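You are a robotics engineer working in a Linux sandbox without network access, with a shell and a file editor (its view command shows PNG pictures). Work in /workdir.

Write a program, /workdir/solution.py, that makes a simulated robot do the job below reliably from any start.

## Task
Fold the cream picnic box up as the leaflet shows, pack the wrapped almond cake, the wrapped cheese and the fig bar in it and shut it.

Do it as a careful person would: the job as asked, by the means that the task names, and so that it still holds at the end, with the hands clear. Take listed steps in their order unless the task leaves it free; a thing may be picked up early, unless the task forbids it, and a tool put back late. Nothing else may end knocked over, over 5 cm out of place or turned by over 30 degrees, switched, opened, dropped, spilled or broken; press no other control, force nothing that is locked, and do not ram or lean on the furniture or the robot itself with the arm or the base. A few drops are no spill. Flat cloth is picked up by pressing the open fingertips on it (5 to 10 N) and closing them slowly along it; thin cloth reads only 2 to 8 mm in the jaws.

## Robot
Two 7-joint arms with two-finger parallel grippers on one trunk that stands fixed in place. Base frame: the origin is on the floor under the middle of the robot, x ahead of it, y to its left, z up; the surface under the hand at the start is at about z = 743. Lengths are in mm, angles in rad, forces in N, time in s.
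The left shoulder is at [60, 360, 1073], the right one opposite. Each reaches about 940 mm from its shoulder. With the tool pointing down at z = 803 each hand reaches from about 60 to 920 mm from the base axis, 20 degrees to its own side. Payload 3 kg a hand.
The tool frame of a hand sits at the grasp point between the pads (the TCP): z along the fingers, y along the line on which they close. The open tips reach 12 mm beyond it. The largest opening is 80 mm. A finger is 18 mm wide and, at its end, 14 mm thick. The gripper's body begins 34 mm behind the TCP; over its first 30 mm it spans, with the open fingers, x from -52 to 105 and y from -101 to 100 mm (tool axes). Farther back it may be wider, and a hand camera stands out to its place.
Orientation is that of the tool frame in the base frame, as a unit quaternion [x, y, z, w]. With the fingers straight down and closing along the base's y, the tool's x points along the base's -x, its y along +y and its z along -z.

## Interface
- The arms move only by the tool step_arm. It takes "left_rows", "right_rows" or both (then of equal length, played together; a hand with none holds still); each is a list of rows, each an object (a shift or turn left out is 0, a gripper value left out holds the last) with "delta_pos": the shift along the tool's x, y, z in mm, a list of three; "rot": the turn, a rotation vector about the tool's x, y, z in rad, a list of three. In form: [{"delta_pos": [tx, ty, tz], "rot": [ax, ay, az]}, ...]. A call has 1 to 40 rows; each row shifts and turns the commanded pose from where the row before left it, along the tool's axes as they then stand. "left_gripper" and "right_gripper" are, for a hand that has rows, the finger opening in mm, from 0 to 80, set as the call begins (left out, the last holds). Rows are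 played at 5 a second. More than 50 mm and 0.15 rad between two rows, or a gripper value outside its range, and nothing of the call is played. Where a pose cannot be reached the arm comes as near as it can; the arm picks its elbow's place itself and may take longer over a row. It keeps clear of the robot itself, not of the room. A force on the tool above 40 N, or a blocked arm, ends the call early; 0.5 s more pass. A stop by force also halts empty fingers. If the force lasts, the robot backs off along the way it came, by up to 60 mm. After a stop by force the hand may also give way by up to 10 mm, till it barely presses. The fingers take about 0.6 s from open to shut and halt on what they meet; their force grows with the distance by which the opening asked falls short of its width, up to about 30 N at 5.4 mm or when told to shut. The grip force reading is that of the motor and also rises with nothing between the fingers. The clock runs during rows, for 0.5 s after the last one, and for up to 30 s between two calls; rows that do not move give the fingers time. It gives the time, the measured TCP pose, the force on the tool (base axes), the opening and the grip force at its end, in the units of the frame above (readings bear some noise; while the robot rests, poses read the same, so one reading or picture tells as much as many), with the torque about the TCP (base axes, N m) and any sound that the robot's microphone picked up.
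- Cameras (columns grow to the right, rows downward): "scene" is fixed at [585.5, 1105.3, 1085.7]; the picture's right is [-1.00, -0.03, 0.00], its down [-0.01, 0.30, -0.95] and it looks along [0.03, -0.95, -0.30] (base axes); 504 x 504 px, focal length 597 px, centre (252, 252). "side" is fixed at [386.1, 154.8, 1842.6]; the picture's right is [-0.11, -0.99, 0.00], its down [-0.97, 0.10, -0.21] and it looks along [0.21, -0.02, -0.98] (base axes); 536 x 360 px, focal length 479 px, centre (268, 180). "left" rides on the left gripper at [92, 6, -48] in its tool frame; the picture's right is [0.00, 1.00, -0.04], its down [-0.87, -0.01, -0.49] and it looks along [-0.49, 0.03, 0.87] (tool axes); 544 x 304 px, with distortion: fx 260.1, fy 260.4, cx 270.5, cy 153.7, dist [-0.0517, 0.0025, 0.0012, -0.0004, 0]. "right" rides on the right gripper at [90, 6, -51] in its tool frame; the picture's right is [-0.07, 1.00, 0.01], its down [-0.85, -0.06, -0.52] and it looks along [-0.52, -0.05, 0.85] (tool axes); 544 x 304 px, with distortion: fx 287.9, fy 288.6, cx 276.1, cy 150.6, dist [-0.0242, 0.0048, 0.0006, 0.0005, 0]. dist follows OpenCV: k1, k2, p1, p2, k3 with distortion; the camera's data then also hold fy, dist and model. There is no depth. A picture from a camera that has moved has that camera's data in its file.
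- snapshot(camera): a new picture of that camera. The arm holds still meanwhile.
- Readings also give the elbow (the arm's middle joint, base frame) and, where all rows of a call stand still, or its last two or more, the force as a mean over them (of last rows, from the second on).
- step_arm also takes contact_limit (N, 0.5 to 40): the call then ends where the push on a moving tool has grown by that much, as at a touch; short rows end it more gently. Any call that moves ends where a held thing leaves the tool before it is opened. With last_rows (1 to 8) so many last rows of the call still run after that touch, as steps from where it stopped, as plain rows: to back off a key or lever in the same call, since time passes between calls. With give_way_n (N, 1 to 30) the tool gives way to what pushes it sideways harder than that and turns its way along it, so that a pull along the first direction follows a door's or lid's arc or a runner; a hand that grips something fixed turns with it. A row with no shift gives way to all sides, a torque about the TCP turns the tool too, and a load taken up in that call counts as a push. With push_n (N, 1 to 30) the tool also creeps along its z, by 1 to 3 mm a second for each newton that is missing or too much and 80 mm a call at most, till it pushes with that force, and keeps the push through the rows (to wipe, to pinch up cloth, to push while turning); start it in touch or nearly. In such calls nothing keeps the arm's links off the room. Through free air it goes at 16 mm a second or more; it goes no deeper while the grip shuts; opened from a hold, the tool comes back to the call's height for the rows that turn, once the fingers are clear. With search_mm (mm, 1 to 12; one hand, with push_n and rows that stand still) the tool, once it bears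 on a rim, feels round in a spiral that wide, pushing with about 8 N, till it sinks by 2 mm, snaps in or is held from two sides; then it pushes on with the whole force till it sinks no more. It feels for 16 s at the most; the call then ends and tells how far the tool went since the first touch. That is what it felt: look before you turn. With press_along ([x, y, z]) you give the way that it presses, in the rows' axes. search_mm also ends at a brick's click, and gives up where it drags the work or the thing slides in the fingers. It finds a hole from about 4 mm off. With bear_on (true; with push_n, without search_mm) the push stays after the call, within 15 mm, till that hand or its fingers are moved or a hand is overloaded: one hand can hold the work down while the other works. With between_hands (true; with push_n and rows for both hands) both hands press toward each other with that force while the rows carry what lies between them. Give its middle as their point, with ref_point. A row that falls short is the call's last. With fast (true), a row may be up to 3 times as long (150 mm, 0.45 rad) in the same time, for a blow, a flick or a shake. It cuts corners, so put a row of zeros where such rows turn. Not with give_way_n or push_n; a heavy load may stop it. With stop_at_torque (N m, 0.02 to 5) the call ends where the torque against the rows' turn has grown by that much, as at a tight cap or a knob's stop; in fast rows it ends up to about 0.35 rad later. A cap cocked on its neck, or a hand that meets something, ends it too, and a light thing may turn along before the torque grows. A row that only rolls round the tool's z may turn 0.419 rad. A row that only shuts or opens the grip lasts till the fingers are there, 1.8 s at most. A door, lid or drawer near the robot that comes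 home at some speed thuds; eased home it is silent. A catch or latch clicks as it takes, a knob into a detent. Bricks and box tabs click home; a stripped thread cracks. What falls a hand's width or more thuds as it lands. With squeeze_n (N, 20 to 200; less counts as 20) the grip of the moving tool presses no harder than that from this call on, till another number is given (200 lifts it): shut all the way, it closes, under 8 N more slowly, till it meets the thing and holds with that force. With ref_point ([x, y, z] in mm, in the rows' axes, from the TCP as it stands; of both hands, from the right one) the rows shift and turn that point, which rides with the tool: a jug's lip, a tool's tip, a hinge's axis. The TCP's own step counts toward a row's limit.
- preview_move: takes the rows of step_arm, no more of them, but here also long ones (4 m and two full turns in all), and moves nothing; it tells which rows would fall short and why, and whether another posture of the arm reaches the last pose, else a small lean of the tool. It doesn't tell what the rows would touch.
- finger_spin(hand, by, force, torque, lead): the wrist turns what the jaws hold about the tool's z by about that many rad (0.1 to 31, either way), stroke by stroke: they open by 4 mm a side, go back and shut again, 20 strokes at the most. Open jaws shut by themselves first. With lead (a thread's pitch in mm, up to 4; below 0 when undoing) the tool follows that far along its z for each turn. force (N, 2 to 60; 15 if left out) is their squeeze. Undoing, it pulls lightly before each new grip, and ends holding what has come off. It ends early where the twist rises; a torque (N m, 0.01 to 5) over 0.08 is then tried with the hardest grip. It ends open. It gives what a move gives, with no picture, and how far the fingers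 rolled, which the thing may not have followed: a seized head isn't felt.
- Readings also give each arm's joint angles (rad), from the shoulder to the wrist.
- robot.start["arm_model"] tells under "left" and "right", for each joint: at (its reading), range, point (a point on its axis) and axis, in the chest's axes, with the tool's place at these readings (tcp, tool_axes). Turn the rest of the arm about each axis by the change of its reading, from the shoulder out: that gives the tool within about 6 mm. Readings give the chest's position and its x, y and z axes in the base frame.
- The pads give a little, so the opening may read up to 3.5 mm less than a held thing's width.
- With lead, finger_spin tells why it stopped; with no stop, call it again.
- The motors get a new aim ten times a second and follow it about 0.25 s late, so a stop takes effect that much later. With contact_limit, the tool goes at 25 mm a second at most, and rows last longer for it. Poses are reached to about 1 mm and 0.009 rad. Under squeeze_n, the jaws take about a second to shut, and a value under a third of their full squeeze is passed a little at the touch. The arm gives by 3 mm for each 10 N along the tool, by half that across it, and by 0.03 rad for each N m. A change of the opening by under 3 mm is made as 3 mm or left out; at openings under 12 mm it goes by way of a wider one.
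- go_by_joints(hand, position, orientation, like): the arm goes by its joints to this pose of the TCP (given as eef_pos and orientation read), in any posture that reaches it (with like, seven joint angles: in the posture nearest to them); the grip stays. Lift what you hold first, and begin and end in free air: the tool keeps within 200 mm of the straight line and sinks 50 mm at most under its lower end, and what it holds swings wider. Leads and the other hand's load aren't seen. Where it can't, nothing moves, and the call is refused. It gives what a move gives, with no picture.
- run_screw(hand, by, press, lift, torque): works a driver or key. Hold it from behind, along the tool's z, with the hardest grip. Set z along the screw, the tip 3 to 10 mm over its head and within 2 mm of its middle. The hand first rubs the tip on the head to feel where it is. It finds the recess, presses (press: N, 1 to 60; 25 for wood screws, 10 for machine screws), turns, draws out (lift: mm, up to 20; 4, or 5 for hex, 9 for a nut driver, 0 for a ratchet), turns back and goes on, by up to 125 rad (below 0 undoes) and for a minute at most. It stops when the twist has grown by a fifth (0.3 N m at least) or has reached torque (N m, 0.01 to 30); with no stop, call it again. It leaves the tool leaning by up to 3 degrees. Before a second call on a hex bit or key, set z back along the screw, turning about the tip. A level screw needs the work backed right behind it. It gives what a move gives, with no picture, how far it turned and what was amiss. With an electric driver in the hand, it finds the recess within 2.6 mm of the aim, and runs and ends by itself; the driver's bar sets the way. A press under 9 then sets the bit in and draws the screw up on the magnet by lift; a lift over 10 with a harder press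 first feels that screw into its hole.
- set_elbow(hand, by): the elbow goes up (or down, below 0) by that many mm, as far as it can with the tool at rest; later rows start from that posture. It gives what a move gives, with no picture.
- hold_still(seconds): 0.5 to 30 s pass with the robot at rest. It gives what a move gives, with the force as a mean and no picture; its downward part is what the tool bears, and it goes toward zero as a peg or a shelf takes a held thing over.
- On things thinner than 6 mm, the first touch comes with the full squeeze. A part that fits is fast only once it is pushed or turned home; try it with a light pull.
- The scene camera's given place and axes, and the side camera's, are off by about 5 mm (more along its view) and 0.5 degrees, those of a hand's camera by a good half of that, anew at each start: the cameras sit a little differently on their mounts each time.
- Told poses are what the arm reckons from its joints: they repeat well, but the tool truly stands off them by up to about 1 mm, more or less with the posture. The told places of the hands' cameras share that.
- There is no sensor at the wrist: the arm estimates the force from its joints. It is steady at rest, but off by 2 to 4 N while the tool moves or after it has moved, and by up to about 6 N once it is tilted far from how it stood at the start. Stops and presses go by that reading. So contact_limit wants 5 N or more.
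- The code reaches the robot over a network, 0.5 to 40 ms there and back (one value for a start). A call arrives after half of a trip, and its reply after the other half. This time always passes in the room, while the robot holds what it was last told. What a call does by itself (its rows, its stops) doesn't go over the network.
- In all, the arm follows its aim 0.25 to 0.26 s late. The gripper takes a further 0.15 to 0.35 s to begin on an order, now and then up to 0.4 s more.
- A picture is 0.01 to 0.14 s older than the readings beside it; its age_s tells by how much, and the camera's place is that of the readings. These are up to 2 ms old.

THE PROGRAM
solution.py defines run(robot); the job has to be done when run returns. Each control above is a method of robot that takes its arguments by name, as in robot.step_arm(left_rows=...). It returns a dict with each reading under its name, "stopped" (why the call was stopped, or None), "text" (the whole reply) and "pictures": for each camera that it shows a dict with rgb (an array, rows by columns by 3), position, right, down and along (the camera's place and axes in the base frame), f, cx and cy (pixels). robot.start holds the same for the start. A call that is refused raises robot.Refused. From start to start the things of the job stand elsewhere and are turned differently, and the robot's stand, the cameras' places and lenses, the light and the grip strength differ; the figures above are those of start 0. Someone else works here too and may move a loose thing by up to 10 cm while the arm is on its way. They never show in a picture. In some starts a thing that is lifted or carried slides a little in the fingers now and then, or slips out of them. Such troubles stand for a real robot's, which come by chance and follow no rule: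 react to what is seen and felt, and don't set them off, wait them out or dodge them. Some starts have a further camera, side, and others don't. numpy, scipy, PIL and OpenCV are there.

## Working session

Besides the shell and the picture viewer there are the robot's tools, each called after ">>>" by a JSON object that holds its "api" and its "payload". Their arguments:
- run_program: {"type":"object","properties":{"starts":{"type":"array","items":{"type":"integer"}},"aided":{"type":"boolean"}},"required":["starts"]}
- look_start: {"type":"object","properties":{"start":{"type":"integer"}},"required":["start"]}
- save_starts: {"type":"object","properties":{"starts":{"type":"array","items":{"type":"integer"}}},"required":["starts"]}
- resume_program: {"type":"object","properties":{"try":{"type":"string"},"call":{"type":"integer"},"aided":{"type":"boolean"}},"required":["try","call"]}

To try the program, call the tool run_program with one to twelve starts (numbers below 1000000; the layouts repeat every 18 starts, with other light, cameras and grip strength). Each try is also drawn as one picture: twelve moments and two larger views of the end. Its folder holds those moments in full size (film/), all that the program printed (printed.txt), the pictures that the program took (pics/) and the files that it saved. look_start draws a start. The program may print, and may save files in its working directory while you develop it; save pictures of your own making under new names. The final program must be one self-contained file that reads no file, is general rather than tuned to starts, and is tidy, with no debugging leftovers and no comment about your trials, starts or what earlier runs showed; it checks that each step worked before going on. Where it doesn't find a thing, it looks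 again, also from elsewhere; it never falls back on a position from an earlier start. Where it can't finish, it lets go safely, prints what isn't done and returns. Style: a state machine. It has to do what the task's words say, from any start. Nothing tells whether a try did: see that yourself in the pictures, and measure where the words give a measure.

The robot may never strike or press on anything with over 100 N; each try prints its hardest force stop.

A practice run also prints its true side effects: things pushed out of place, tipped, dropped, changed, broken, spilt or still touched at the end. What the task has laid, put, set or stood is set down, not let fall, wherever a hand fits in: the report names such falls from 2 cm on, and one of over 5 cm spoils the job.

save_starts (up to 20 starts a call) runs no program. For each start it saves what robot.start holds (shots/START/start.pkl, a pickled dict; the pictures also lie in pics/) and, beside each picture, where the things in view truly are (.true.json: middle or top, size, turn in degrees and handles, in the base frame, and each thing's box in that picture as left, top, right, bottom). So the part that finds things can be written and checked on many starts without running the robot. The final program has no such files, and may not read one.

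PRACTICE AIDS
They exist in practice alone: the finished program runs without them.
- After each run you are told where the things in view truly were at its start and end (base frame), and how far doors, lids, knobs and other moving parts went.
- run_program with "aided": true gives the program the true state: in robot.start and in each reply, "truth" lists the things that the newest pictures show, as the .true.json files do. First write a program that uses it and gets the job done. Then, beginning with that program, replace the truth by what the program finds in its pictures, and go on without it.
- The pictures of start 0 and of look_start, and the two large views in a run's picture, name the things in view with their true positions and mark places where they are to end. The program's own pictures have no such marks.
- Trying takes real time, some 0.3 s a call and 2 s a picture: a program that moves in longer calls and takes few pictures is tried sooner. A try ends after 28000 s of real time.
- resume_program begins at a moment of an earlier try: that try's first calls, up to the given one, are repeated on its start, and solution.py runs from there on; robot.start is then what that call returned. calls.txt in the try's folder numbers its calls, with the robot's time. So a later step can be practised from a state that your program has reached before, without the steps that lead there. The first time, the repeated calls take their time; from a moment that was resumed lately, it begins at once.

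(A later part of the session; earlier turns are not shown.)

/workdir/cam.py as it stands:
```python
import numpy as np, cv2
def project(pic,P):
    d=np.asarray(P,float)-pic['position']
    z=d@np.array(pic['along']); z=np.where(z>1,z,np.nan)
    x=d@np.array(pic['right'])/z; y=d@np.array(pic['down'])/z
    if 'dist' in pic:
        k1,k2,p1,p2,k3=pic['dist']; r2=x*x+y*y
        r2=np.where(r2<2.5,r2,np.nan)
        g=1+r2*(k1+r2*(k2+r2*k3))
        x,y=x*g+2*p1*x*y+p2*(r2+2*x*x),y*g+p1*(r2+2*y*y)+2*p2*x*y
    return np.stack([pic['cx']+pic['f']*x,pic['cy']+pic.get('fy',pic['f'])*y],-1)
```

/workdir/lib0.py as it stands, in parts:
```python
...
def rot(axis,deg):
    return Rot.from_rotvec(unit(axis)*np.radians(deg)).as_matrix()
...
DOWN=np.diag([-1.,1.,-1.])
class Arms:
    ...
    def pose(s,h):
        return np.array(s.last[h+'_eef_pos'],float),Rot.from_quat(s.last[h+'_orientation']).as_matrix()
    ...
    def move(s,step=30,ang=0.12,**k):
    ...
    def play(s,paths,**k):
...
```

>>> {"api": "run_program", "payload": {"starts": [3]}}

```text
start 3: the program ran to its end; ended at 32 s after 18 calls; force stops 0; side effects: none; picture: runs/003_start3/film.png
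truly, at the start (base frame, mm): cream picnic box middle [482.0, 212.0, 741.0], turned 6.0 degrees; wrapped almond cake middle [440.0, -116.0, 760.0], turned -125.0 degrees; cream picnic box inside top [482.0, 214.0, 742.0], turned 6.0 degrees; wrapped cheese middle [520.0, -169.0, 758.0], turned -46.0 degrees; fig bar middle [561.0, -233.0, 757.0], turned -134.0 degrees; picnic serving board middle [510.0, -172.0, 744.0], turned 50.0 degrees; cream picnic box back wall middle [469.0, 339.0, 741.0], turned to -0.0 degrees (shut 90.0, open 0.0); cream picnic box right back ear middle [591.0, 351.0, 741.0], turned to 0.0 degrees (shut 90.0, open 0.0); cream picnic box right side middle [603.0, 225.0, 741.0], turned to 0.0 degrees (shut 90.0, open 0.0); cream picnic box left back ear middle [348.0, 326.0, 741.0], turned to 0.0 degrees (shut 90.0, open 0.0); cream picnic box lid middle [457.0, 460.0, 741.0], turned to 0.0 degrees (shut 90.0, open 0.0); cream picnic box left side middle [360.0, 200.0, 741.0], turned to 0.0 degrees (shut 90.0, open 0.0); cream picnic box right lid wing middle [568.0, 475.0, 741.0], turned to 0.0 degrees (shut 90.0, open 0.0); cream picnic box front wall middle [495.0, 86.0, 741.0], turned to -0.0 degrees (shut 90.0, open 0.0); cream picnic box inner wall middle [500.0, 29.0, 741.0], turned to 0.0 degrees (shut 90.0, open 0.0); cream picnic box right front ear middle [616.0, 98.0, 741.0], turned to -0.0 degrees (shut 90.0, open 0.0)
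truly, at the end (base frame, mm): cream picnic box middle [482.0, 212.0, 741.0], turned 6.0 degrees; wrapped almond cake middle [440.0, -116.0, 760.0], turned -125.0 degrees; cream picnic box inside top [482.0, 214.0, 742.0], turned 6.0 degrees; wrapped cheese middle [520.0, -169.0, 758.0], turned -46.0 degrees; fig bar middle [561.0, -233.0, 757.0], turned -134.0 degrees; picnic serving board middle [510.0, -172.0, 744.0], turned 50.0 degrees; cream picnic box inner wall middle [500.0, 29.0, 741.0], turned to 0.0 degrees (shut 90.0, open 0.0); cream picnic box wall top middle [498.0, 57.0, 741.0], turned to -0.0 degrees (shut 90.0, open 0.0); cream picnic box front wall middle [495.0, 86.0, 741.0], turned to -0.0 degrees (shut 90.0, open 0.0); cream picnic box left front ear middle [373.0, 73.0, 741.0], turned to -0.0 degrees (shut 90.0, open 0.0); cream picnic box right front ear middle [616.0, 98.0, 741.0], turned to -0.0 degrees (shut 90.0, open 0.0); cream picnic box left side middle [360.0, 200.0, 741.0], turned to 0.0 degrees (shut 90.0, open 0.0); cream picnic box right side middle [603.0, 225.0, 741.0], turned to 0.0 degrees (shut 90.0, open 0.0)
truly, parts that move: cream picnic box back wall turns from 90 (shut) to 0 (open) degrees: -0 at the start, -0 to -0 on the way, -0 at the end; cream picnic box right back ear turns from 90 (shut) to 0 (open) degrees: 0 at the start, 0 to 0 on the way, 0 at the end; cream picnic box right side turns from 90 (shut) to 0 (open) degrees: 0 at the start, 0 to 0 on the way, 0 at the end; cream picnic box left back ear turns from 90 (shut) to 0 (open) degrees: 0 at the start, 0 to 0 on the way, 0 at the end; cream picnic box lid turns from 90 (shut) to 0 (open) degrees: 0 at the start, 0 to 0 on the way, 0 at the end; cream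 picnic box left side turns from 90 (shut) to 0 (open) degrees: 0 at the start, 0 to 0 on the way, 0 at the end; cream picnic box right lid wing turns from 90 (shut) to 0 (open) degrees: 0 at the start, 0 to 0 on the way, 0 at the end; cream picnic box front wall turns from 90 (shut) to 0 (open) degrees: -0 at the start, -0 to -0 on the way, -0 at the end
t: 3.8
left_eef_pos: [499.8, 149.5, 959.6]
left_orientation: [0.0, 1.0, 0.001, 0.0]
left_ft_force: [0.9, 0.4, 0.4]
left_moment: [0.03, 0.23, 0.06]
left_finger_gap: 79.9
left_gripper_force: 0.1
left_joint angles: [0.215, -0.017, 0.232, 2.407, 0.005, 0.754, 0.443]
left_elbow: [129.1, 326.1, 1390.0]
right_eef_pos: [500.4, -29.5, 1090.2]
right_orientation: [0.614, -0.61, -0.352, -0.354]
right_ft_force: [-1.6, -0.7, -0.1]
right_moment: [-0.13, -0.28, -0.11]
right_finger_gap: 79.9
right_gripper_force: 0.0
right_joint angles: [0.232, -0.119, 0.201, 2.34, 1.372, 0.951, -2.046]
right_elbow: [97.9, -333.9, 1396.0]
left joints allow a turn about the tool's z of: [4.014, -1.571]
right joints allow a turn about the tool's z of: [4.014, -1.571]
chest position: [-0.1, 0.3, 1073.1]
chest axes: [[1.0, 0.0, 0.0001], [0.0, 1.0, -0.0001], [-0.0001, 0.0001, 1.0]]
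t: 24.6
left_eef_pos: [499.0, -85.4, 949.2]
left_orientation: [-0.001, -0.574, 0.819, -0.001]
left_ft_force: [-1.2, -0.1, 0.8]
left_moment: [-0.08, -0.03, -0.2]
left_finger_gap: 0.0
left_gripper_force: 18.3
left_joint angles: [0.127, 0.661, 0.379, 2.133, 2.002, 1.553, -1.319]
left_elbow: [309.0, 297.1, 1274.9]
right_eef_pos: [500.0, -30.1, 1000.0]
right_orientation: [-0.703, 0.706, 0.063, 0.065]
right_ft_force: [-1.4, 0.0, -0.8]
right_moment: [-0.11, -0.21, -0.07]
right_finger_gap: 79.9
right_gripper_force: 0.0
right_joint angles: [0.271, 0.047, 0.344, 2.239, 0.188, 0.757, -1.086]
right_elbow: [141.9, -307.8, 1385.1]
left joints allow a turn about the tool's z of: [2.443, -3.491]
chest position: [-0.1, 0.4, 1073.1]
chest axes: [[1.0, -0.0001, 0.0001], [0.0001, 1.0, -0.0002], [-0.0001, 0.0002, 1.0]]
t: 31.8
left_eef_pos: [498.9, -85.7, 964.8]
left_orientation: [0.405, -0.406, 0.581, 0.578]
left_ft_force: [-2.2, -1.0, 0.7]
left_moment: [-0.14, 0.02, 0.03]
left_finger_gap: 0.0
left_gripper_force: 18.4
left_joint angles: [0.117, 0.621, 0.393, 2.152, 2.012, 1.543, 0.269]
left_elbow: [300.2, 300.0, 1285.9]
right_eef_pos: [500.0, -30.1, 1000.1]
right_orientation: [-0.703, 0.705, 0.063, 0.065]
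right_ft_force: [-1.3, 0.4, -1.4]
right_moment: [-0.04, -0.29, -0.15]
right_finger_gap: 79.9
right_gripper_force: 0.0
right_joint angles: [0.271, 0.047, 0.344, 2.239, 0.188, 0.757, -1.086]
right_elbow: [141.9, -307.8, 1385.1]
left joints allow a turn about the tool's z of: [4.014, -1.745]
chest position: [-0.1, 0.2, 1073.1]
chest axes: [[1.0, -0.0001, 0.0001], [0.0001, 1.0, 0.0], [-0.0001, 0.0, 1.0]]
```

```bash
cd /workdir; python3 -c "
import pickle,cv2,numpy as np
from cam import *
S=pickle.load(open('runs/003_start3/shots.pkl','rb'))
I=[cv2.resize(s['rgb'][::-1,::-1,::-1],None,fx=1.5,fy=1.5,interpolation=cv2.INTER_CUBIC) for s in S]
cv2.imwrite('v/b.png',np.vstack([np.hstack(I[2*r:2+2*r]) for r in range(3)]))
"
```

```text
(no output)
```

View /workdir/v/b.png

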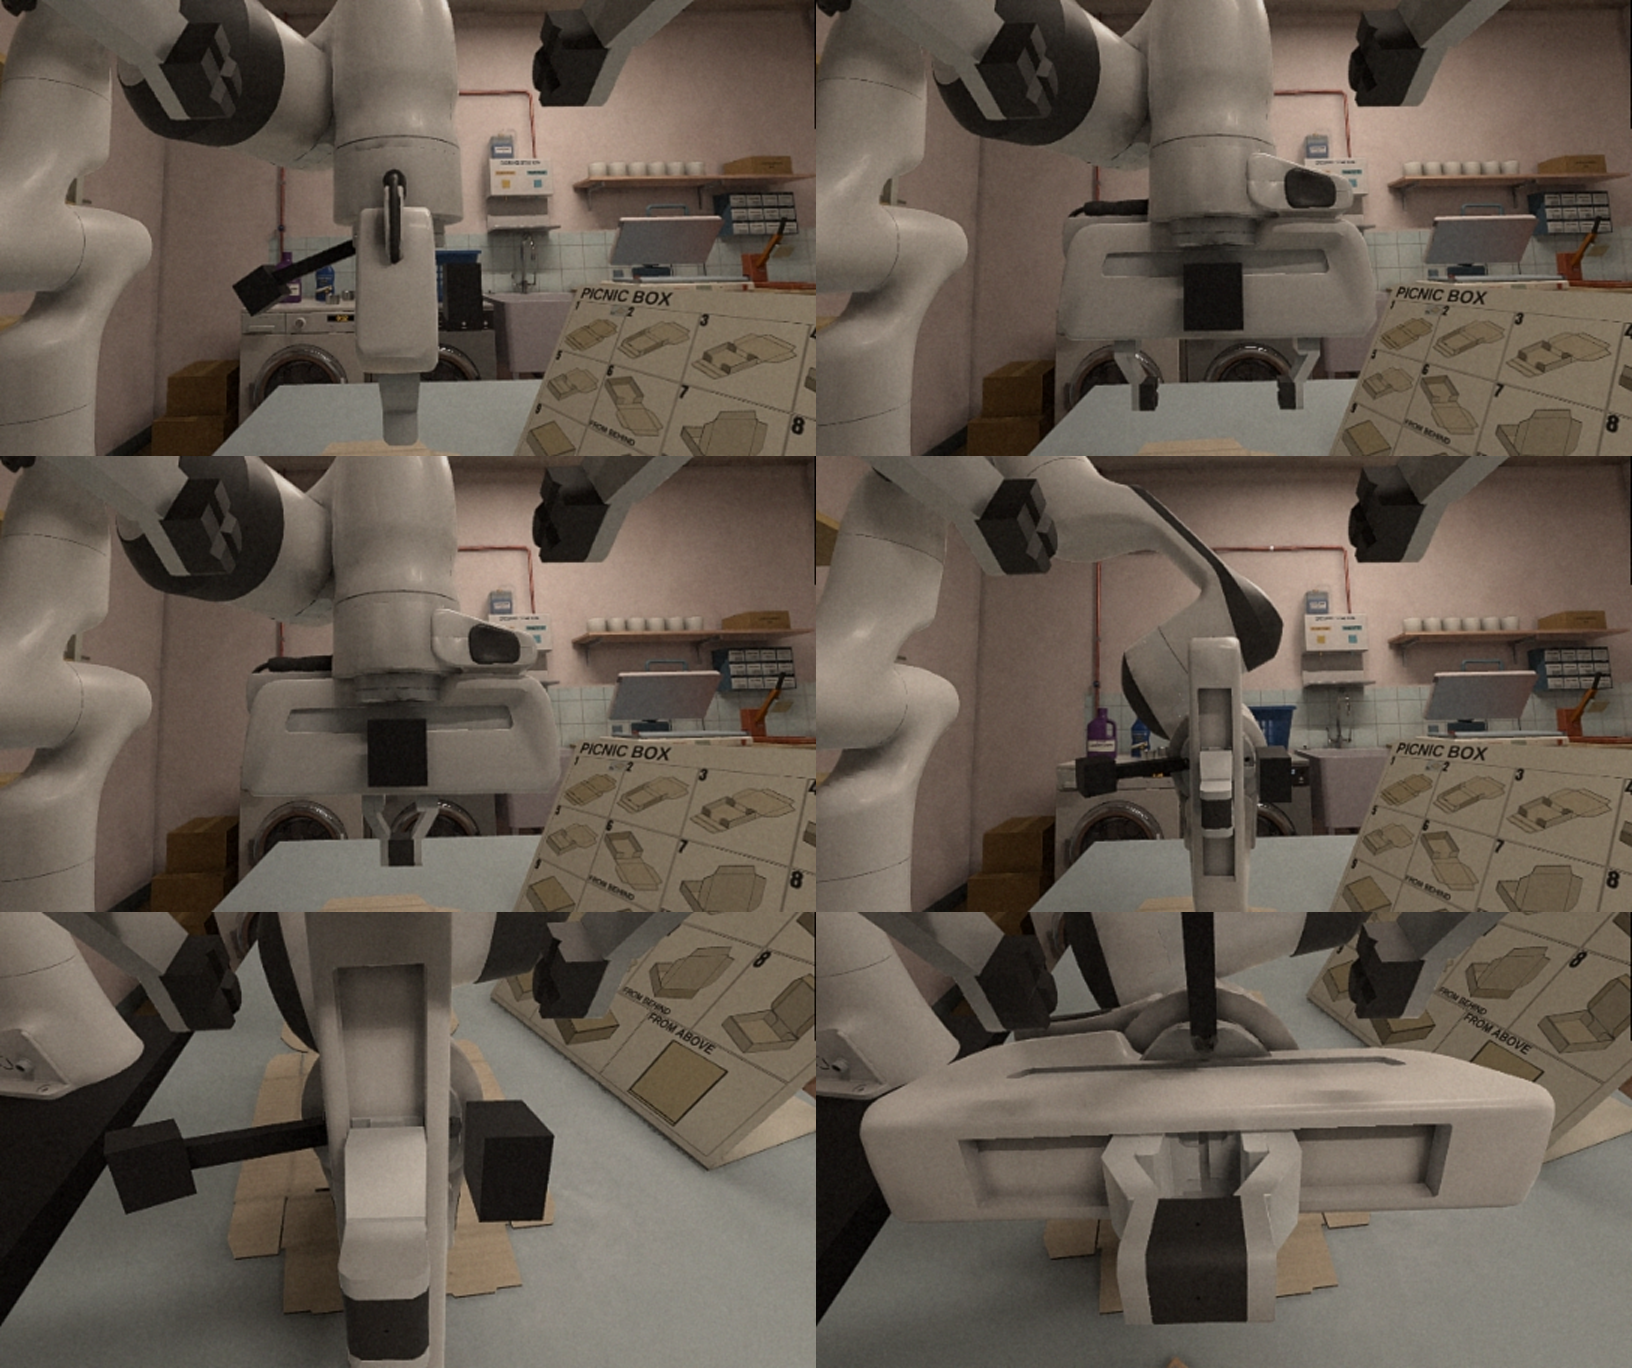

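```bash
cd /workdir; cat >> lib0.py <<'E'
SHORT={'left side':'L','right side':'R','left front ear':'LF','right front ear':'RF','left back ear':'LB','right back ear':'RB','front wall':'F','wall top':'T','inner wall':'I','back wall':'B','lid':'Lid','left lid wing':'LW','right lid wing':'RW','lid flap':'Fl'}
def tr(r):
    return {t['name'].replace('cream picnic box ',''):t for t in r.get('truth',[])}
def angles(r,skip0=True):
    T=tr(r); s=' '.join(f"{v}={T[k]['now']:.0f}" for k,v in SHORT.items() if k in T and (abs(T[k]['now'])>0.4 or not skip0))
    b=T.get('cream picnic box')
    if b: s+=f" | {b['centre']} {b['yaw']} tilt {b['tilt']}"
    return s
E
cat > t3.py <<'E'
def run(robot):
    np.set_printoptions(precision=1,suppress=True)
    A=Arms(robot)
    b=tr(robot.start)['cream picnic box']; O=np.array(b['centre'][:2]+[b['foot_top_z'][0]]); B=rot(Z,b['yaw'])
    def P(x,y,z,R=np.eye(3)):
        R=B@R@DOWN; return O+B@np.array([x,y,z])-12*R[:,2],R
    def tip(h):
        p,R=A.pose(h); return B.T@(p+12*R[:,2]-O)
    def log(s):
        print(s,'L',tip('left'),B.T@A.last['left_ft_force'],'R',tip('right'),B.T@A.last['right_ft_force'],angles(A.last))
    RL=rot(Y,20)
    A.move(left=P(80,35,15,RL),right=P(-158,-10,120),right_gripper=0); log('over')
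    A.move(right=P(-158,-10,10)); log('over')
    A.move(left=P(80,35,-5,RL),step=1,contact_limit=10); log('hold')
    p,R=A.cmd['left']; A.move(left=(p-Z*3,R),step=1); log('hold2')
    A.move(right=P(-158,-10,-5),step=1,contact_limit=5); log('table')
    A.last=robot.hold_still(seconds=0.5); log('still')
    z0=tip('right')[2]
    for dz in (0.5,1,1.5,2):
        A.move(right=P(-158,-10,z0+dz),step=1); log('up')
        if A.last['right_ft_force'][2]<1.5: break
    z0+=dz
    robot.snapshot(camera='right')
    A.move(right=P(-150,-10,z0),step=0.5,contact_limit=6); log('edge')
    x0=tip('right')[0]
    for a in list(range(3,30,3))+list(range(30,70,10)):
        t=np.radians(a)
        A.move(right=P(x0+1+52*(1-np.cos(t)),-10,z0+52*np.sin(t)),step=2); log(f'arc{a}')
        if a in(15,60): robot.snapshot(camera='right')
    for a in (70,90,110,130,150):
        t=np.radians(a); r=40
        A.move(right=P(-96.5-r*np.cos(t)-9-1.5,-10,1.5+r*np.sin(t)),step=3); log(f'push{a}')
        A.move(right=P(-96.5-r*np.cos(t)-50,-10,1.5+r*np.sin(t)),step=5); log(f'rel{a}')
        A.last=robot.hold_still(seconds=3); log('still')
    robot.snapshot(camera='right')
    A.last=robot.hold_still(seconds=20); log('still')
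E
sed -i 's/P(-158/P(-163/g' t3.py; cat lib0.py t3.py > solution.py
```

```text
(no output)
```

>>> {"api": "run_program", "payload": {"starts": [3], "aided": true}}

```text
start 3: the program ran to its end; ended at 101 s after 41 calls; force stops 0; side effects: wj box is still touched; picture: runs/004_start3/film.png
truly, at the start (base frame, mm): cream picnic box middle [482.0, 212.0, 741.0], turned 6.0 degrees; wrapped almond cake middle [440.0, -116.0, 760.0], turned -125.0 degrees; cream picnic box inside top [482.0, 214.0, 742.0], turned 6.0 degrees; wrapped cheese middle [520.0, -169.0, 758.0], turned -46.0 degrees; fig bar middle [561.0, -233.0, 757.0], turned -134.0 degrees; picnic serving board middle [510.0, -172.0, 744.0], turned 50.0 degrees; cream picnic box back wall middle [469.0, 339.0, 741.0], turned to -0.0 degrees (shut 90.0, open 0.0); cream picnic box right back ear middle [591.0, 351.0, 741.0], turned to 0.0 degrees (shut 90.0, open 0.0); cream picnic box right side middle [603.0, 225.0, 741.0], turned to 0.0 degrees (shut 90.0, open 0.0); cream picnic box left back ear middle [348.0, 326.0, 741.0], turned to 0.0 degrees (shut 90.0, open 0.0); cream picnic box lid middle [457.0, 460.0, 741.0], turned to 0.0 degrees (shut 90.0, open 0.0); cream picnic box left side middle [360.0, 200.0, 741.0], turned to 0.0 degrees (shut 90.0, open 0.0); cream picnic box right lid wing middle [568.0, 475.0, 741.0], turned to 0.0 degrees (shut 90.0, open 0.0); cream picnic box front wall middle [495.0, 86.0, 741.0], turned to -0.0 degrees (shut 90.0, open 0.0); cream picnic box inner wall middle [500.0, 29.0, 741.0], turned to 0.0 degrees (shut 90.0, open 0.0); cream picnic box right front ear middle [616.0, 98.0, 741.0], turned to -0.0 degrees (shut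 90.0, open 0.0)
truly, at the end (base frame, mm): cream picnic box middle [489.0, 214.0, 741.0], turned 6.0 degrees; wrapped almond cake middle [440.0, -116.0, 760.0], turned -125.0 degrees; cream picnic box inside top [488.0, 216.0, 742.0], turned 6.0 degrees; wrapped cheese middle [520.0, -169.0, 758.0], turned -46.0 degrees; fig bar middle [561.0, -233.0, 757.0], turned -134.0 degrees; cream picnic box left side middle [367.0, 200.0, 741.0], turned to -0.0 degrees (shut 90.0, open 0.0); cream picnic box right side middle [610.0, 227.0, 741.0], turned to 0.0 degrees (shut 90.0, open 0.0); cream picnic box right back ear middle [596.0, 353.0, 741.0], turned to -0.0 degrees (shut 90.0, open 0.0); cream picnic box left front ear middle [382.0, 74.0, 741.0], turned to 0.0 degrees (shut 90.0, open 0.0); cream picnic box back wall middle [475.0, 340.0, 741.0], turned to -0.0 degrees (shut 90.0, open 0.0); cream picnic box left back ear middle [353.0, 326.0, 741.0], turned to 0.0 degrees (shut 90.0, open 0.0); cream picnic box right front ear middle [624.0, 101.0, 741.0], turned to -0.0 degrees (shut 90.0, open 0.0); cream picnic box front wall middle [503.0, 87.0, 741.0], turned to 0.0 degrees (shut 90.0, open 0.0); cream picnic box wall top middle [506.0, 59.0, 741.0], turned to -0.0 degrees (shut 90.0, open 0.0); cream picnic box inner wall middle [509.0, 30.0, 741.0], turned to -0.0 degrees (shut 90.0, open 0.0); cream picnic box right lid wing middle [572.0, 478.0, 741.0], turned to 0.0 degrees (shut 90.0, open 0.0)
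truly, parts that move: cream picnic box back wall turns from 90 (shut) to 0 (open) degrees: -0 at the start, -0 to -0 on the way, -0 at the end; cream picnic box right back ear turns from 90 (shut) to 0 (open) degrees: 0 at the start, 0 to 0 on the way, -0 at the end; cream picnic box right side turns from 90 (shut) to 0 (open) degrees: 0 at the start, 0 to 0 on the way, 0 at the end; cream picnic box left back ear turns from 90 (shut) to 0 (open) degrees: 0 at the start, 0 to 0 on the way, 0 at the end; cream picnic box lid turns from 90 (shut) to 0 (open) degrees: 0 at the start, 0 to 0 on the way, 0 at the end; cream picnic box left side turns from 90 (shut) to 0 (open) degrees: 0 at the start, 0 to 0 on the way, -0 at the end; cream picnic box right lid wing turns from 90 (shut) to 0 (open) degrees: 0 at the start, 0 to 0 on the way, 0 at the end; cream picnic box front wall turns from 90 (shut) to 0 (open) degrees: -0 at the start, -0 to -0 on the way, 0 at the end
7] [-0.6  0.4  1.5] R [-144.    -9.7   24.7] [-1.  -0.7 -2.2]  | [488.0, 214.0, 741.0] 6.0 tilt 0
arc30 L [80.6 35.2  5.7] [-0.6  0.5  1.7] R [-142.5  -10.2   26.6] [-1.2  0.  -1.8]  | [488.0, 214.0, 741.0] 6.0 tilt 0
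arc40 L [80.6 35.1  5.7] [-0.5  0.5  1.7] R [-137.8  -10.4   34.4] [-0.3  0.7 -1.8]  | [489.0, 214.0, 741.0] 6.0 tilt 0
arc50 L [80.6 35.2  5.7] [-0.6  0.7  1.5] R [-131.   -10.1   40.5] [-1.1  0.5 -1.8]  | [489.0, 214.0, 741.0] 6.0 tilt 0
arc60 L [80.6 35.2  5.7] [-0.6  0.5  1.7] R [-123.8  -10.3   45.6] [-1.2  0.1 -1.3]  | [489.0, 214.0, 741.0] 6.0 tilt 0
push70 L [80.6 35.1  5.7] [-0.8  0.4  1.9] R [-121.3   -9.7   39.3] [-1.2 -0.2 -0.7]  | [489.0, 214.0, 741.0] 6.0 tilt 0
rel70 L [80.6 35.2  5.7] [-0.7  0.4  1.8] R [-160.8  -10.    39.4] [-1.1  0.4 -1.1]  | [489.0, 214.0, 741.0] 6.0 tilt 0
still L [80.6 35.2  5.7] [-0.5  0.4  1.5] R [-160.6  -10.1   39.3] [-1.1  0.5 -1.1]  | [489.0, 214.0, 741.0] 6.0 tilt 0
push90 L [80.6 35.2  5.7] [-0.5  0.4  1.5] R [-106.3   -9.7   41.1] [-0.9  0.4 -1.1]  | [489.0, 214.0, 741.0] 6.0 tilt 0
rel90 L [80.6 35.2  5.8] [-0.4  0.4  1.1] R [-145.8  -10.4   41.1] [-0.8  0.7 -0.5]  | [489.0, 214.0, 741.0] 6.0 tilt 0
still L [80.6 35.2  5.7] [-0.6  0.5  1.6] R [-145.4  -10.2   41. ] [-0.8  0.9 -0.7]  | [489.0, 214.0, 741.0] 6.0 tilt 0
push110 L [80.6 35.1  5.7] [-0.6  0.5  1.7] R [-91.7  -9.8  39.3] [-0.3  0.7 -1.5]  | [489.0, 214.0, 741.0] 6.0 tilt 0
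rel110 L [80.6 35.1  5.8] [-0.4  0.4  1.2] R [-131.   -10.2   39.4] [ 0.3 -0.3 -1.2]  | [489.0, 214.0, 741.0] 6.0 tilt 0
still L [80.6 35.2  5.7] [-0.5  0.3  1.6] R [-131.   -10.2   39.5] [ 0.3 -0.2 -1.1]  | [489.0, 214.0, 741.0] 6.0 tilt 0
push130 L [80.6 35.2  5.7] [-0.4  0.3  1.4] R [-78.5 -10.2  32.3] [-1.6 -0.3 -1.4]  | [489.0, 214.0, 741.0] 6.0 tilt 0
rel130 L [80.6 35.2  5.7] [-0.4  0.3  1.6] R [-117.5   -9.7   32. ] [-0.8  0.1 -1.8]  | [489.0, 214.0, 741.0] 6.0 tilt 0
still L [80.6 35.2  5.7] [-0.6  0.7  1.5] R [-117.5   -9.5   32. ] [-0.8  0.2 -1.8]  | [489.0, 214.0, 741.0] 6.0 tilt 0
push150 L [80.6 35.1  5.7] [-0.9  0.5  2. ] R [-70.3 -10.3  21.5] [-1.4  1.  -0.3]  | [489.0, 214.0, 741.0] 6.0 tilt 0
rel150 L [80.6 35.1  5.7] [-0.4  0.5  1.3] R [-109.1  -10.1   22.3] [-1.2  1.3 -0.9]  | [489.0, 214.0, 741.0] 6.0 tilt 0
still L [80.6 35.1  5.7] [-0.6  0.5  1.7] R [-109.1  -10.2   22.2] [-1.4  1.2 -0.9]  | [489.0, 214.0, 741.0] 6.0 tilt 0
still L [80.6 35.1  5.7] [-0.5  0.4  1.7] R [-109.1  -10.2   22.2] [-1.2  1.3 -1. ]  | [489.0, 214.0, 741.0] 6.0 tilt 0
```

```bash
cd /workdir; head -18 runs/004_start3/printed.txt | cut -c1-300; head -12 runs/004_start3/calls.txt
```

```text
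over L [80.3 35.  15.2] [-0.3 -0.6  1.1] R [-162.4   -9.7  121. ] [-1.1  0.5  0.3]  | [482.0, 212.0, 741.0] 6.0 tilt 0
over L [80.2 35.1 15.1] [-0.5 -0.9  1.1] R [-163.4   -9.3   11.2] [-1.3  1.5 -0.1]  | [482.0, 212.0, 741.0] 6.0 tilt 0
STOP stopped in row 15 (left hand): the force on the tool changed by as much as was asked; the commanded pose now lies on the row's line, as far along as the tool got
hold L [80.4 35.3  5.7] [-0.7  0.9  1.9] R [-163.4   -9.7   11.2] [-1.1  1.7 -0.3]  | [482.0, 212.0, 741.0] 6.0 tilt 0
hold2 L [80.5 35.3  5.6] [-3.4  1.6  8.9] R [-163.6   -9.6   11.3] [-1.1  1.7 -0.3]  | [482.0, 212.0, 741.0] 6.0 tilt 0
STOP stopped in row 14 (right hand): the force on the tool changed by as much as was asked; the commanded pose now lies on the row's line, as far along as the tool got
table L [80.5 35.2  5.7] [-0.7  0.4  1.5] R [-163.1   -9.6    0.2] [-0.5  0.9  0.2]  | [482.0, 212.0, 741.0] 6.0 tilt 0
still L [80.6 35.1  5.7] [-0.8  0.4  1.5] R [-163.    -9.5    0.2] [-0.4  0.8  0.3]  | [482.0, 212.0, 741.0] 6.0 tilt 0
up L [80.6 35.1  5.7] [-0.7  0.3  1.6] R [-163.    -9.5    0.2] [-0.4  0.8  0.3]  | [482.0, 212.0, 741.0] 6.0 tilt 0
edge L [80.6 35.2  5.7] [-0.1  0.4  1.4] R [-150.6  -10.3    0.9] [-1.4  1.1 -0.4]  | [488.0, 214.0, 741.0] 6.0 tilt 0
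arc3 L [80.6 35.1  5.7] [-0.4  0.3  1.3] R [-150.   -10.     3.5] [-1.2  0.7 -0.5]  | [488.0, 214.0, 741.0] 6.0 tilt 0
arc6 L [80.6 35.2  5.7] [-0.6  0.4  1.4] R [-150.   -10.3    5.9] [-1.3  0.9 -1.1]  | [488.0, 214.0, 741.0] 6.0 tilt 0
arc9 L [80.6 35.2  5.7] [-0.5  0.6  1.5] R [-149.1   -9.8    8.3] [-1.9  0.7 -1.1]  | [488.0, 214.0, 741.0] 6.0 tilt 0
arc12 L [80.6 35.2  5.7] [-0.5  0.3  1.6] R [-149.   -10.2   11.4] [-1.4  0.7 -0.9]  | [488.0, 214.0, 741.0] 6.0 tilt 0
arc15 L [80.6 35.2  5.7] [-0.6  0.5  1.6] R [-148.4   -9.7   13.9] [-0.9  0.6 -1.9]  | [488.0, 214.0, 741.0] 6.0 tilt 0
arc18 L [80.6 35.2  5.7] [-0.4  0.4  1.4] R [-147.3   -9.4   16.4] [-1.1  0.5 -1.6]  | [488.0, 214.0, 741.0] 6.0 tilt 0
arc21 L [80.6 35.2  5.7] [-0.4  0.4  1.4] R [-146.8  -10.    19. ] [-1.3  0.3 -2.8]  | [488.0, 214.0, 741.0] 6.0 tilt 0
arc24 L [80.6 35.2  5.7] [-0.4  0.6  1.6] R [-145.1  -10.4   21.6] [-0.6  0.1 -2.2]  | [488.0, 214.0, 741.0] 6.0 tilt 0
1 4.0 s step_arm
2 5.3 s step_arm
3 8.9 s step_arm
4 10.0 s step_arm
5 13.3 s step_arm
6 14.4 s hold_still
7 15.1 s step_arm
8 15.1 s snapshot
9 20.8 s step_arm
10 21.8 s step_arm
11 22.7 s step_arm
12 23.6 s step_arm
```

```bash
cd /workdir; cat > t3.py <<'E'
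def run(robot):
    np.set_printoptions(precision=1,suppress=True)
    A=Arms(robot)
    b=tr(robot.start)['cream picnic box']; O=np.array(b['centre'][:2]+[b['foot_top_z'][0]]); B=rot(Z,b['yaw'])
    def P(x,y,z,R=np.eye(3)):
        R=B@R@DOWN; return O+B@np.array([x,y,z])-12*R[:,2],R
    def tip(h):
        p,R=A.pose(h); return B.T@(p+12*R[:,2]-O)
    f=open('log.txt','w')
    def log(s):
        print(s,'L',tip('left'),B.T@A.last['left_ft_force'],'R',tip('right'),B.T@A.last['right_ft_force'],angles(A.last),file=f,flush=True)
    RL=rot(Y,20)
    A.move(left=P(80,35,15,RL),right=P(-163,-10,120),right_gripper=0); log('over')
    A.move(right=P(-163,-10,10)); log('over')
    A.move(right=P(-163,-10,-5),step=1,contact_limit=5); log('table')
    z0=tip('right')[2]+0.7
    A.move(left=P(80,35,6,RL),right=P(-163,-10,z0),step=3); log('hold')
    A.play({'left':[A.cmd['left']]*8},push_n=20,bear_on=True,press_along=(A.cmd['left'][1].T@-Z).tolist()); log('bear')
    print(A.last['text'],file=f)
    robot.snapshot(camera='right')
    for x in np.arange(-158.5,-152,0.5):
        A.move(right=P(x,-10,z0),step=1); log(f'edge{x}')
        if (B.T@A.last['right_ft_force'])[0]<-7: break
    x0=x
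    for a in list(range(3,30,5))+list(range(30,70,10)):
        t=np.radians(a)
        A.move(right=P(x0+52*(1-np.cos(t)),-10,z0+52*np.sin(t)),step=2); log(f'arc{a}')
        if a in(13,60): robot.snapshot(camera='right')
    for a in (70,90,110,130,150):
        t=np.radians(a); r=40
        A.move(right=P(-96.5-r*np.cos(t)-9-1.5,-10,1.5+r*np.sin(t)),step=3); log(f'push{a}')
        A.move(right=P(-96.5-r*np.cos(t)-50,-10,1.5+r*np.sin(t)),step=5); log(f'rel{a}')
    robot.snapshot(camera='right')
    A.last=robot.hold_still(seconds=20); log('still')
E
cat lib0.py t3.py > solution.py
```

```text
(no output)
```

>>> {"api": "run_program", "payload": {"starts": [3], "aided": true}}

```text
start 3: the program ran to its end; ended at 83 s after 43 calls; force stops 1, the hardest at 40 N; side effects: wj box is still touched; picture: runs/005_start3/film.png
truly, at the start (base frame, mm): cream picnic box middle [482.0, 212.0, 741.0], turned 6.0 degrees; wrapped almond cake middle [440.0, -116.0, 760.0], turned -125.0 degrees; cream picnic box inside top [482.0, 214.0, 742.0], turned 6.0 degrees; wrapped cheese middle [520.0, -169.0, 758.0], turned -46.0 degrees; fig bar middle [561.0, -233.0, 757.0], turned -134.0 degrees; picnic serving board middle [510.0, -172.0, 744.0], turned 50.0 degrees; cream picnic box back wall middle [469.0, 339.0, 741.0], turned to -0.0 degrees (shut 90.0, open 0.0); cream picnic box right back ear middle [591.0, 351.0, 741.0], turned to 0.0 degrees (shut 90.0, open 0.0); cream picnic box right side middle [603.0, 225.0, 741.0], turned to 0.0 degrees (shut 90.0, open 0.0); cream picnic box left back ear middle [348.0, 326.0, 741.0], turned to 0.0 degrees (shut 90.0, open 0.0); cream picnic box lid middle [457.0, 460.0, 741.0], turned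 to 0.0 degrees (shut 90.0, open 0.0); cream picnic box left side middle [360.0, 200.0, 741.0], turned to 0.0 degrees (shut 90.0, open 0.0); cream picnic box right lid wing middle [568.0, 475.0, 741.0], turned to 0.0 degrees (shut 90.0, open 0.0); cream picnic box front wall middle [495.0, 86.0, 741.0], turned to -0.0 degrees (shut 90.0, open 0.0); cream picnic box inner wall middle [500.0, 29.0, 741.0], turned to 0.0 degrees (shut 90.0, open 0.0); cream picnic box right front ear middle [616.0, 98.0, 741.0], turned to -0.0 degrees (shut 90.0, open 0.0)
truly, at the end (base frame, mm): cream picnic box middle [485.0, 212.0, 741.0], turned 6.0 degrees; wrapped almond cake middle [440.0, -116.0, 760.0], turned -125.0 degrees; cream picnic box inside top [485.0, 214.0, 742.0], turned 6.0 degrees; wrapped cheese middle [520.0, -169.0, 758.0], turned -46.0 degrees; fig bar middle [561.0, -233.0, 757.0], turned -134.0 degrees; cream picnic box left side middle [363.0, 200.0, 741.0], turned to 1.1 degrees (shut 90.0, open 0.0); cream picnic box right side middle [606.0, 225.0, 741.0], turned to 1.3 degrees (shut 90.0, open 0.0); cream picnic box right back ear middle [593.0, 351.0, 741.0], turned to 0.0 degrees (shut 90.0, open 0.0); cream picnic box left front ear middle [376.0, 73.0, 741.0], turned to -0.1 degrees (shut 90.0, open 0.0); cream picnic box back wall middle [472.0, 339.0, 741.0], turned to -0.0 degrees (shut 90.0, open 0.0); cream picnic box left back ear middle [350.0, 326.0, 741.0], turned to -0.1 degrees (shut 90.0, open 0.0); cream picnic box front wall middle [498.0, 86.0, 741.0], turned to 0.1 degrees (shut 90.0, open 0.0); cream picnic box right front ear middle [619.0, 98.0, 741.0], turned to 0.0 degrees (shut 90.0, open 0.0); cream picnic box wall top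 middle [501.0, 57.0, 741.0], turned to -0.0 degrees (shut 90.0, open 0.0); cream picnic box inner wall middle [504.0, 29.0, 741.0], turned to -0.0 degrees (shut 90.0, open 0.0); cream picnic box right lid wing middle [571.0, 475.0, 741.0], turned to 0.2 degrees (shut 90.0, open 0.0)
truly, parts that move: cream picnic box back wall turns from 90 (shut) to 0 (open) degrees: -0 at the start, -0 to 0.3 on the way, -0 at the end; cream picnic box right back ear turns from 90 (shut) to 0 (open) degrees: 0 at the start, 0 to 0 on the way, 0 at the end; cream picnic box right side turns from 90 (shut) to 0 (open) degrees: 0 at the start, 0 to 1.3 on the way, 1.3 at the end; cream picnic box left back ear turns from 90 (shut) to 0 (open) degrees: 0 at the start, -0.1 to 0 on the way, -0.1 at the end; cream picnic box lid turns from 90 (shut) to 0 (open) degrees: 0 at the start, 0 to 0 on the way, -0 at the end; cream picnic box left side turns from 90 (shut) to 0 (open) degrees: 0 at the start, 0 to 2 on the way, 1.1 at the end; cream picnic box right lid wing turns from 90 (shut) to 0 (open) degrees: 0 at the start, 0 to 0.2 on the way, 0.2 at the end; cream picnic box front wall turns from 90 (shut) to 0 (open) degrees: -0 at the start, -0 to 0.1 on the way, 0.1 at the end
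STOP stopped in row 13 (right hand): the force on the tool changed by as much as was asked; the commanded pose now lies on the row's line, as far along as the tool got
STOP stopped in row 3 (left hand): the force on the tool passed its limit at 40 N (the readings are from after the stop); the commanded pose is now the measured one
```

```bash
cd /workdir; cat $(ls -d runs/* | tail -1)/log.txt | cut -c1-200
```

```text
over L [79.8 35.1 15.2] [-0.1 -0.9  1.5] R [-162.9   -9.5  120.9] [-1.   0.7  0.2]  | [482.0, 212.0, 741.0] 6.0 tilt 0
over L [79.9 35.1 14.8] [ 0.1 -0.7  1. ] R [-162.9   -8.9   10.9] [-1.2  1.6 -0.5]  | [482.0, 212.0, 741.0] 6.0 tilt 0
table L [79.9 35.1 14.7] [ 0.1 -0.8  1. ] R [-163.2   -9.5    0.4] [ 0.1  0.9 -0.3]  | [482.0, 212.0, 741.0] 6.0 tilt 0
hold L [79.8 35.   5.8] [-0.2 -0.1  1.6] R [-162.5  -10.1    0.4] [ 0.7  1.  -0.6]  | [482.0, 212.0, 741.0] 6.0 tilt 0
bear L [80.1 35.   5.4] [-7.   1.7 19.6] R [-162.9  -10.2    0.5] [ 0.8  1.  -0.6]  | [482.0, 212.0, 741.0] 6.0 tilt 0
t: 11.6
left_eef_pos: [562.1, 255.6, 755.7]
left_orientation: [-0.052, 0.984, -0.009, -0.172]
left_ft_force: [-7.1, 1.0, 19.6]
left_mean force: [-6.98, 1.0, 18.32]
left_still pressing with: 20
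left_moment: [0.06, 0.05, 0.23]
left_finger_gap: 79.9
left_gripper_force: 0.1
left_joint angles: [0.103, 0.614, 0.077, 2.058, 0.068, 0.806, 0.222]
left_elbow: [307.0, 328.0, 1284.2]
right_eef_pos: [321.0, 184.8, 751.5]
right_orientation: [-0.054, 0.999, 0.0, 0.002]
right_ft_force: [0.7, 1.1, -0.6]
right_mean force: [0.64, 1.15, -0.64]
right_moment: [-0.17, 0.07, -0.13]
right_finger_gap: 0.0
right_gripper_force: 18.2
right_joint angles: [0.883, 0.719, 0.227, 1.958, -0.325, 0.496, 1.234]
right_elbow: [216.0, -140.9, 1258.2]
left joints allow a turn about the tool's z of: [4.538, -2.269]
chest position: [-0.5, 0.1, 1073.1]
chest axes: [[1.0, 0.0, 0.0005], [0.0, 1.0, 0.0001], [-0.0005, -0.0001, 1.0]]
edge-158.5 L [80.2 35.   5.4] [-6.6  1.8 19.3] R [-158.3  -10.7    1.2] [ 0.2  0.4 -1. ]  | [482.0, 212.0, 741.0] 6.0 tilt 0
edge-158.0 L [80.4 35.   5.4] [-6.6  1.6 19.3] R [-157.8  -10.3    1.3] [ 0.3 -0.1 -1.1]  | [482.0, 212.0, 741.0] 6.0 tilt 0
edge-157.5 L [80.4 34.7  5.4] [-6.5  1.5 19.2] R [-157.8  -10.3    1.3] [ 0.1 -0.1 -1.1]  | [482.0, 212.0, 741.0] 6.0 tilt 0
edge-157.0 L [80.4 34.7  5.4] [-6.1  1.4 19.1] R [-156.8  -10.6    1.6] [ 0.2 -0.  -0.9]  | [483.0, 212.0, 741.0] 6.0 tilt 0
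edge-156.5 L [80.5 34.6  5.4] [-6.1  1.4 19.3] R [-156.3  -10.1    0.7] [-0.   0.5 -1. ]  | [483.0, 212.0, 741.0] 6.0 tilt 0
edge-156.0 L [80.6 34.6  5.4] [-6.   1.4 19. ] R [-156.3  -10.     0.8] [-0.1  0.4 -0.9]  | [483.0, 212.0, 741.0] 6.0 tilt 0
edge-155.5 L [80.6 34.6  5.4] [-5.6  1.4 18.9] R [-155.9   -9.7    1. ] [-1.  0. -1.]  | [483.0, 212.0, 741.0] 6.0 tilt 0
edge-155.0 L [81.1 34.7  5.5] [-5.3  1.5 21.3] R [-155.2  -10.4    0.9] [-2.4  0.2 -1.4]  | [483.0, 212.0, 741.0] 6.0 tilt 0
edge-154.5 L [81.2 34.7  5.5] [-4.7  1.1 20.8] R [-155.   -10.5    0.9] [-2.6  0.1 -1.4]  | [483.0, 212.0, 741.0] 6.0 tilt 0
edge-154.0 L [81.4 34.6  5.5] [-4.2  0.8 20.6] R [-154.8  -10.7    0.9] [-3.3  0.3 -1.4]  | [483.0, 212.0, 741.0] 6.0 tilt 0
edge-153.5 L [81.6 34.7  5.7] [-3.3  1.3 19.9] R [-154.6  -10.2    0.8] [-4.2 -1.4 -1.2]  | [484.0, 212.0, 741.0] 6.0 tilt 0
edge-153.0 L [81.7 34.7  5.7] [-2.9  1.2 19.9] R [-154.5  -10.2    0.8] [-5.2 -0.7 -0.8]  | [484.0, 212.0, 741.0] 6.0 tilt 0
edge-152.5 L [81.8 34.7  5.7] [-2.6  1.1 19.7] R [-154.4  -10.2    0.8] [-5.3 -0.6 -0.8]  | [484.0, 212.0, 741.0] 6.0 tilt 0
arc3 L [82.1 34.7  5.7] [-2.2  0.8 19.4] R [-153.9  -10.7    2.6] [-5.1 -0.7 -2.3] L=2 | [484.0, 212.0, 741.0] 6.0 tilt 0
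arc8 L [82.4 34.6  5.8] [-1.5  0.7 19.8] R [-153.8  -10.8    7.4] [-5.9 -0.6 -2.8] L=2 R=1 | [485.0, 212.0, 742.0] 6.0 tilt 1
arc13 L [82.4 34.6  6. ] [-1.  -0.1  1.5] R [-152.1  -10.9   10.9] [-1.1  0.1 -1.4] L=1 R=1 | [485.0, 212.0, 741.0] 6.0 tilt 0
arc18 L [82.4 34.5  6. ] [-1.3  0.   1.6] R [-151.    -9.3   16.4] [-1.   0.3 -1.1] L=1 R=1 | [485.0, 212.0, 741.0] 6.0 tilt 0
arc23 L [82.4 34.5  6. ] [-1.   0.2  1. ] R [-148.9   -9.1   21.4] [-1.4 -0.2 -2.3] L=1 R=1 | [485.0, 212.0, 741.0] 6.0 tilt 0
arc28 L [82.4 34.6  6. ] [-1.3  0.3  1.6] R [-147.    -9.9   25.3] [-1.1  0.1 -2.8] L=1 R=1 | [485.0, 212.0, 741.0] 6.0 tilt 0
arc30 L [82.4 34.6  6. ] [-1.2  0.2  1.1] R [-145.9   -9.1   27.8] [-0.9 -0.4 -2.2] L=1 R=1 | [485.0, 212.0, 741.0] 6.0 tilt 0
arc40 L [82.4 34.6  6. ] [-1.4  0.4  1.7] R [-140.5   -9.3   34.6] [-1.6  0.2 -2.1] L=1 R=1 | [485.0, 212.0, 741.0] 6.0 tilt 0
arc50 L [82.4 34.6  6. ] [-1.4  0.2  1.8] R [-133.8   -9.4   41. ] [-0.9  0.8 -2. ] L=1 R=1 | [485.0, 212.0, 741.0] 6.0 tilt 0
arc60 L [82.4 34.6  6. ] [-1.1  0.3  1.3] R [-126.4   -9.2   45.8] [-1.8  0.7 -1.9] L=1 R=1 | [485.0, 212.0, 741.0] 6.0 tilt 0
push70 L [82.4 34.5  6. ] [-1.4  0.5  1.8] R [-120.7   -9.7   38.8] [-2.2 -0.6 -1.4] L=1 R=1 | [485.0, 212.0, 741.0] 6.0 tilt 0
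rel70 L [82.4 34.6  6. ] [-1.1  0.1  1.3] R [-160.2   -9.7   39.1] [-0.5  0.1 -1.5] L=1 R=1 | [485.0, 212.0, 741.0] 6.0 tilt 0
push90 L [82.4 34.6  6. ] [-1.5  0.3  2.1] R [-106.4   -9.6   40.7] [-0.8  0.8 -1.5] L=1 R=1 | [485.0, 212.0, 741.0] 6.0 tilt 0
rel90 L [82.4 34.5  6. ] [-1.2  0.3  1.5] R [-145.1   -9.5   40.7] [0.4 0.5 0.2] L=1 R=1 | [485.0, 212.0, 741.0] 6.0 tilt 0
push110 L [82.4 34.5  6. ] [-1.4 -0.1  1.9] R [-91.5  -9.4  38.4] [-1.   0.7 -0.7] L=1 R=1 | [485.0, 212.0, 741.0] 6.0 tilt 0
rel110 L [82.4 34.5  6. ] [-1.2  0.1  1.3] R [-130.8   -9.1   39.5] [-0.   0.5 -1. ] L=1 R=1 | [485.0, 212.0, 741.0] 6.0 tilt 0
push130 L [82.4 34.6  6. ] [-1.3  0.2  1.9] R [-78.4  -9.3  31.4] [-0.2  0.4 -1. ] L=1 R=1 | [485.0, 212.0, 741.0] 6.0 tilt 0
rel130 L [82.4 34.5  6. ] [-1.3  0.1  1.5] R [-117.2   -9.8   31.4] [-0.8  0.2 -1. ] L=1 R=1 | [485.0, 212.0, 741.0] 6.0 tilt 0
push150 L [82.4 34.7  6. ] [-1.1  0.3  1.1] R [-70.   -9.   21.4] [-0.6  0.6 -1.2] L=1 R=1 | [485.0, 212.0, 741.0] 6.0 tilt 0
rel150 L [82.4 34.5  6. ] [-0.9 -0.2  1.8] R [-109.1   -9.7   21.7] [-1.3  1.1 -0.1] L=1 R=1 | [485.0, 212.0, 741.0] 6.0 tilt 0
still L [82.4 34.6  6. ] [-1.1  0.   2. ] R [-109.2   -9.7   21.4] [-1.4  1.   0. ] L=1 R=1 | [485.0, 212.0, 741.0] 6.0 tilt 0
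```

```bash
cd /workdir; sed -i 's/RL=rot(Y,20)/RL=rot(Y,30)/; s/P(80,35,15,RL)/P(15,35,15,RL)/; s/P(80,35,6,RL)/P(15,35,7.5,RL)/; s/push_n=20/push_n=15/; s/np.arange(-158.5,-152,0.5)/np.arange(-157,-150.9,1.5)/; /print(A.last\[.text/d' t3.py; cat lib0.py t3.py > solution.py
```

```text
(no output)
```

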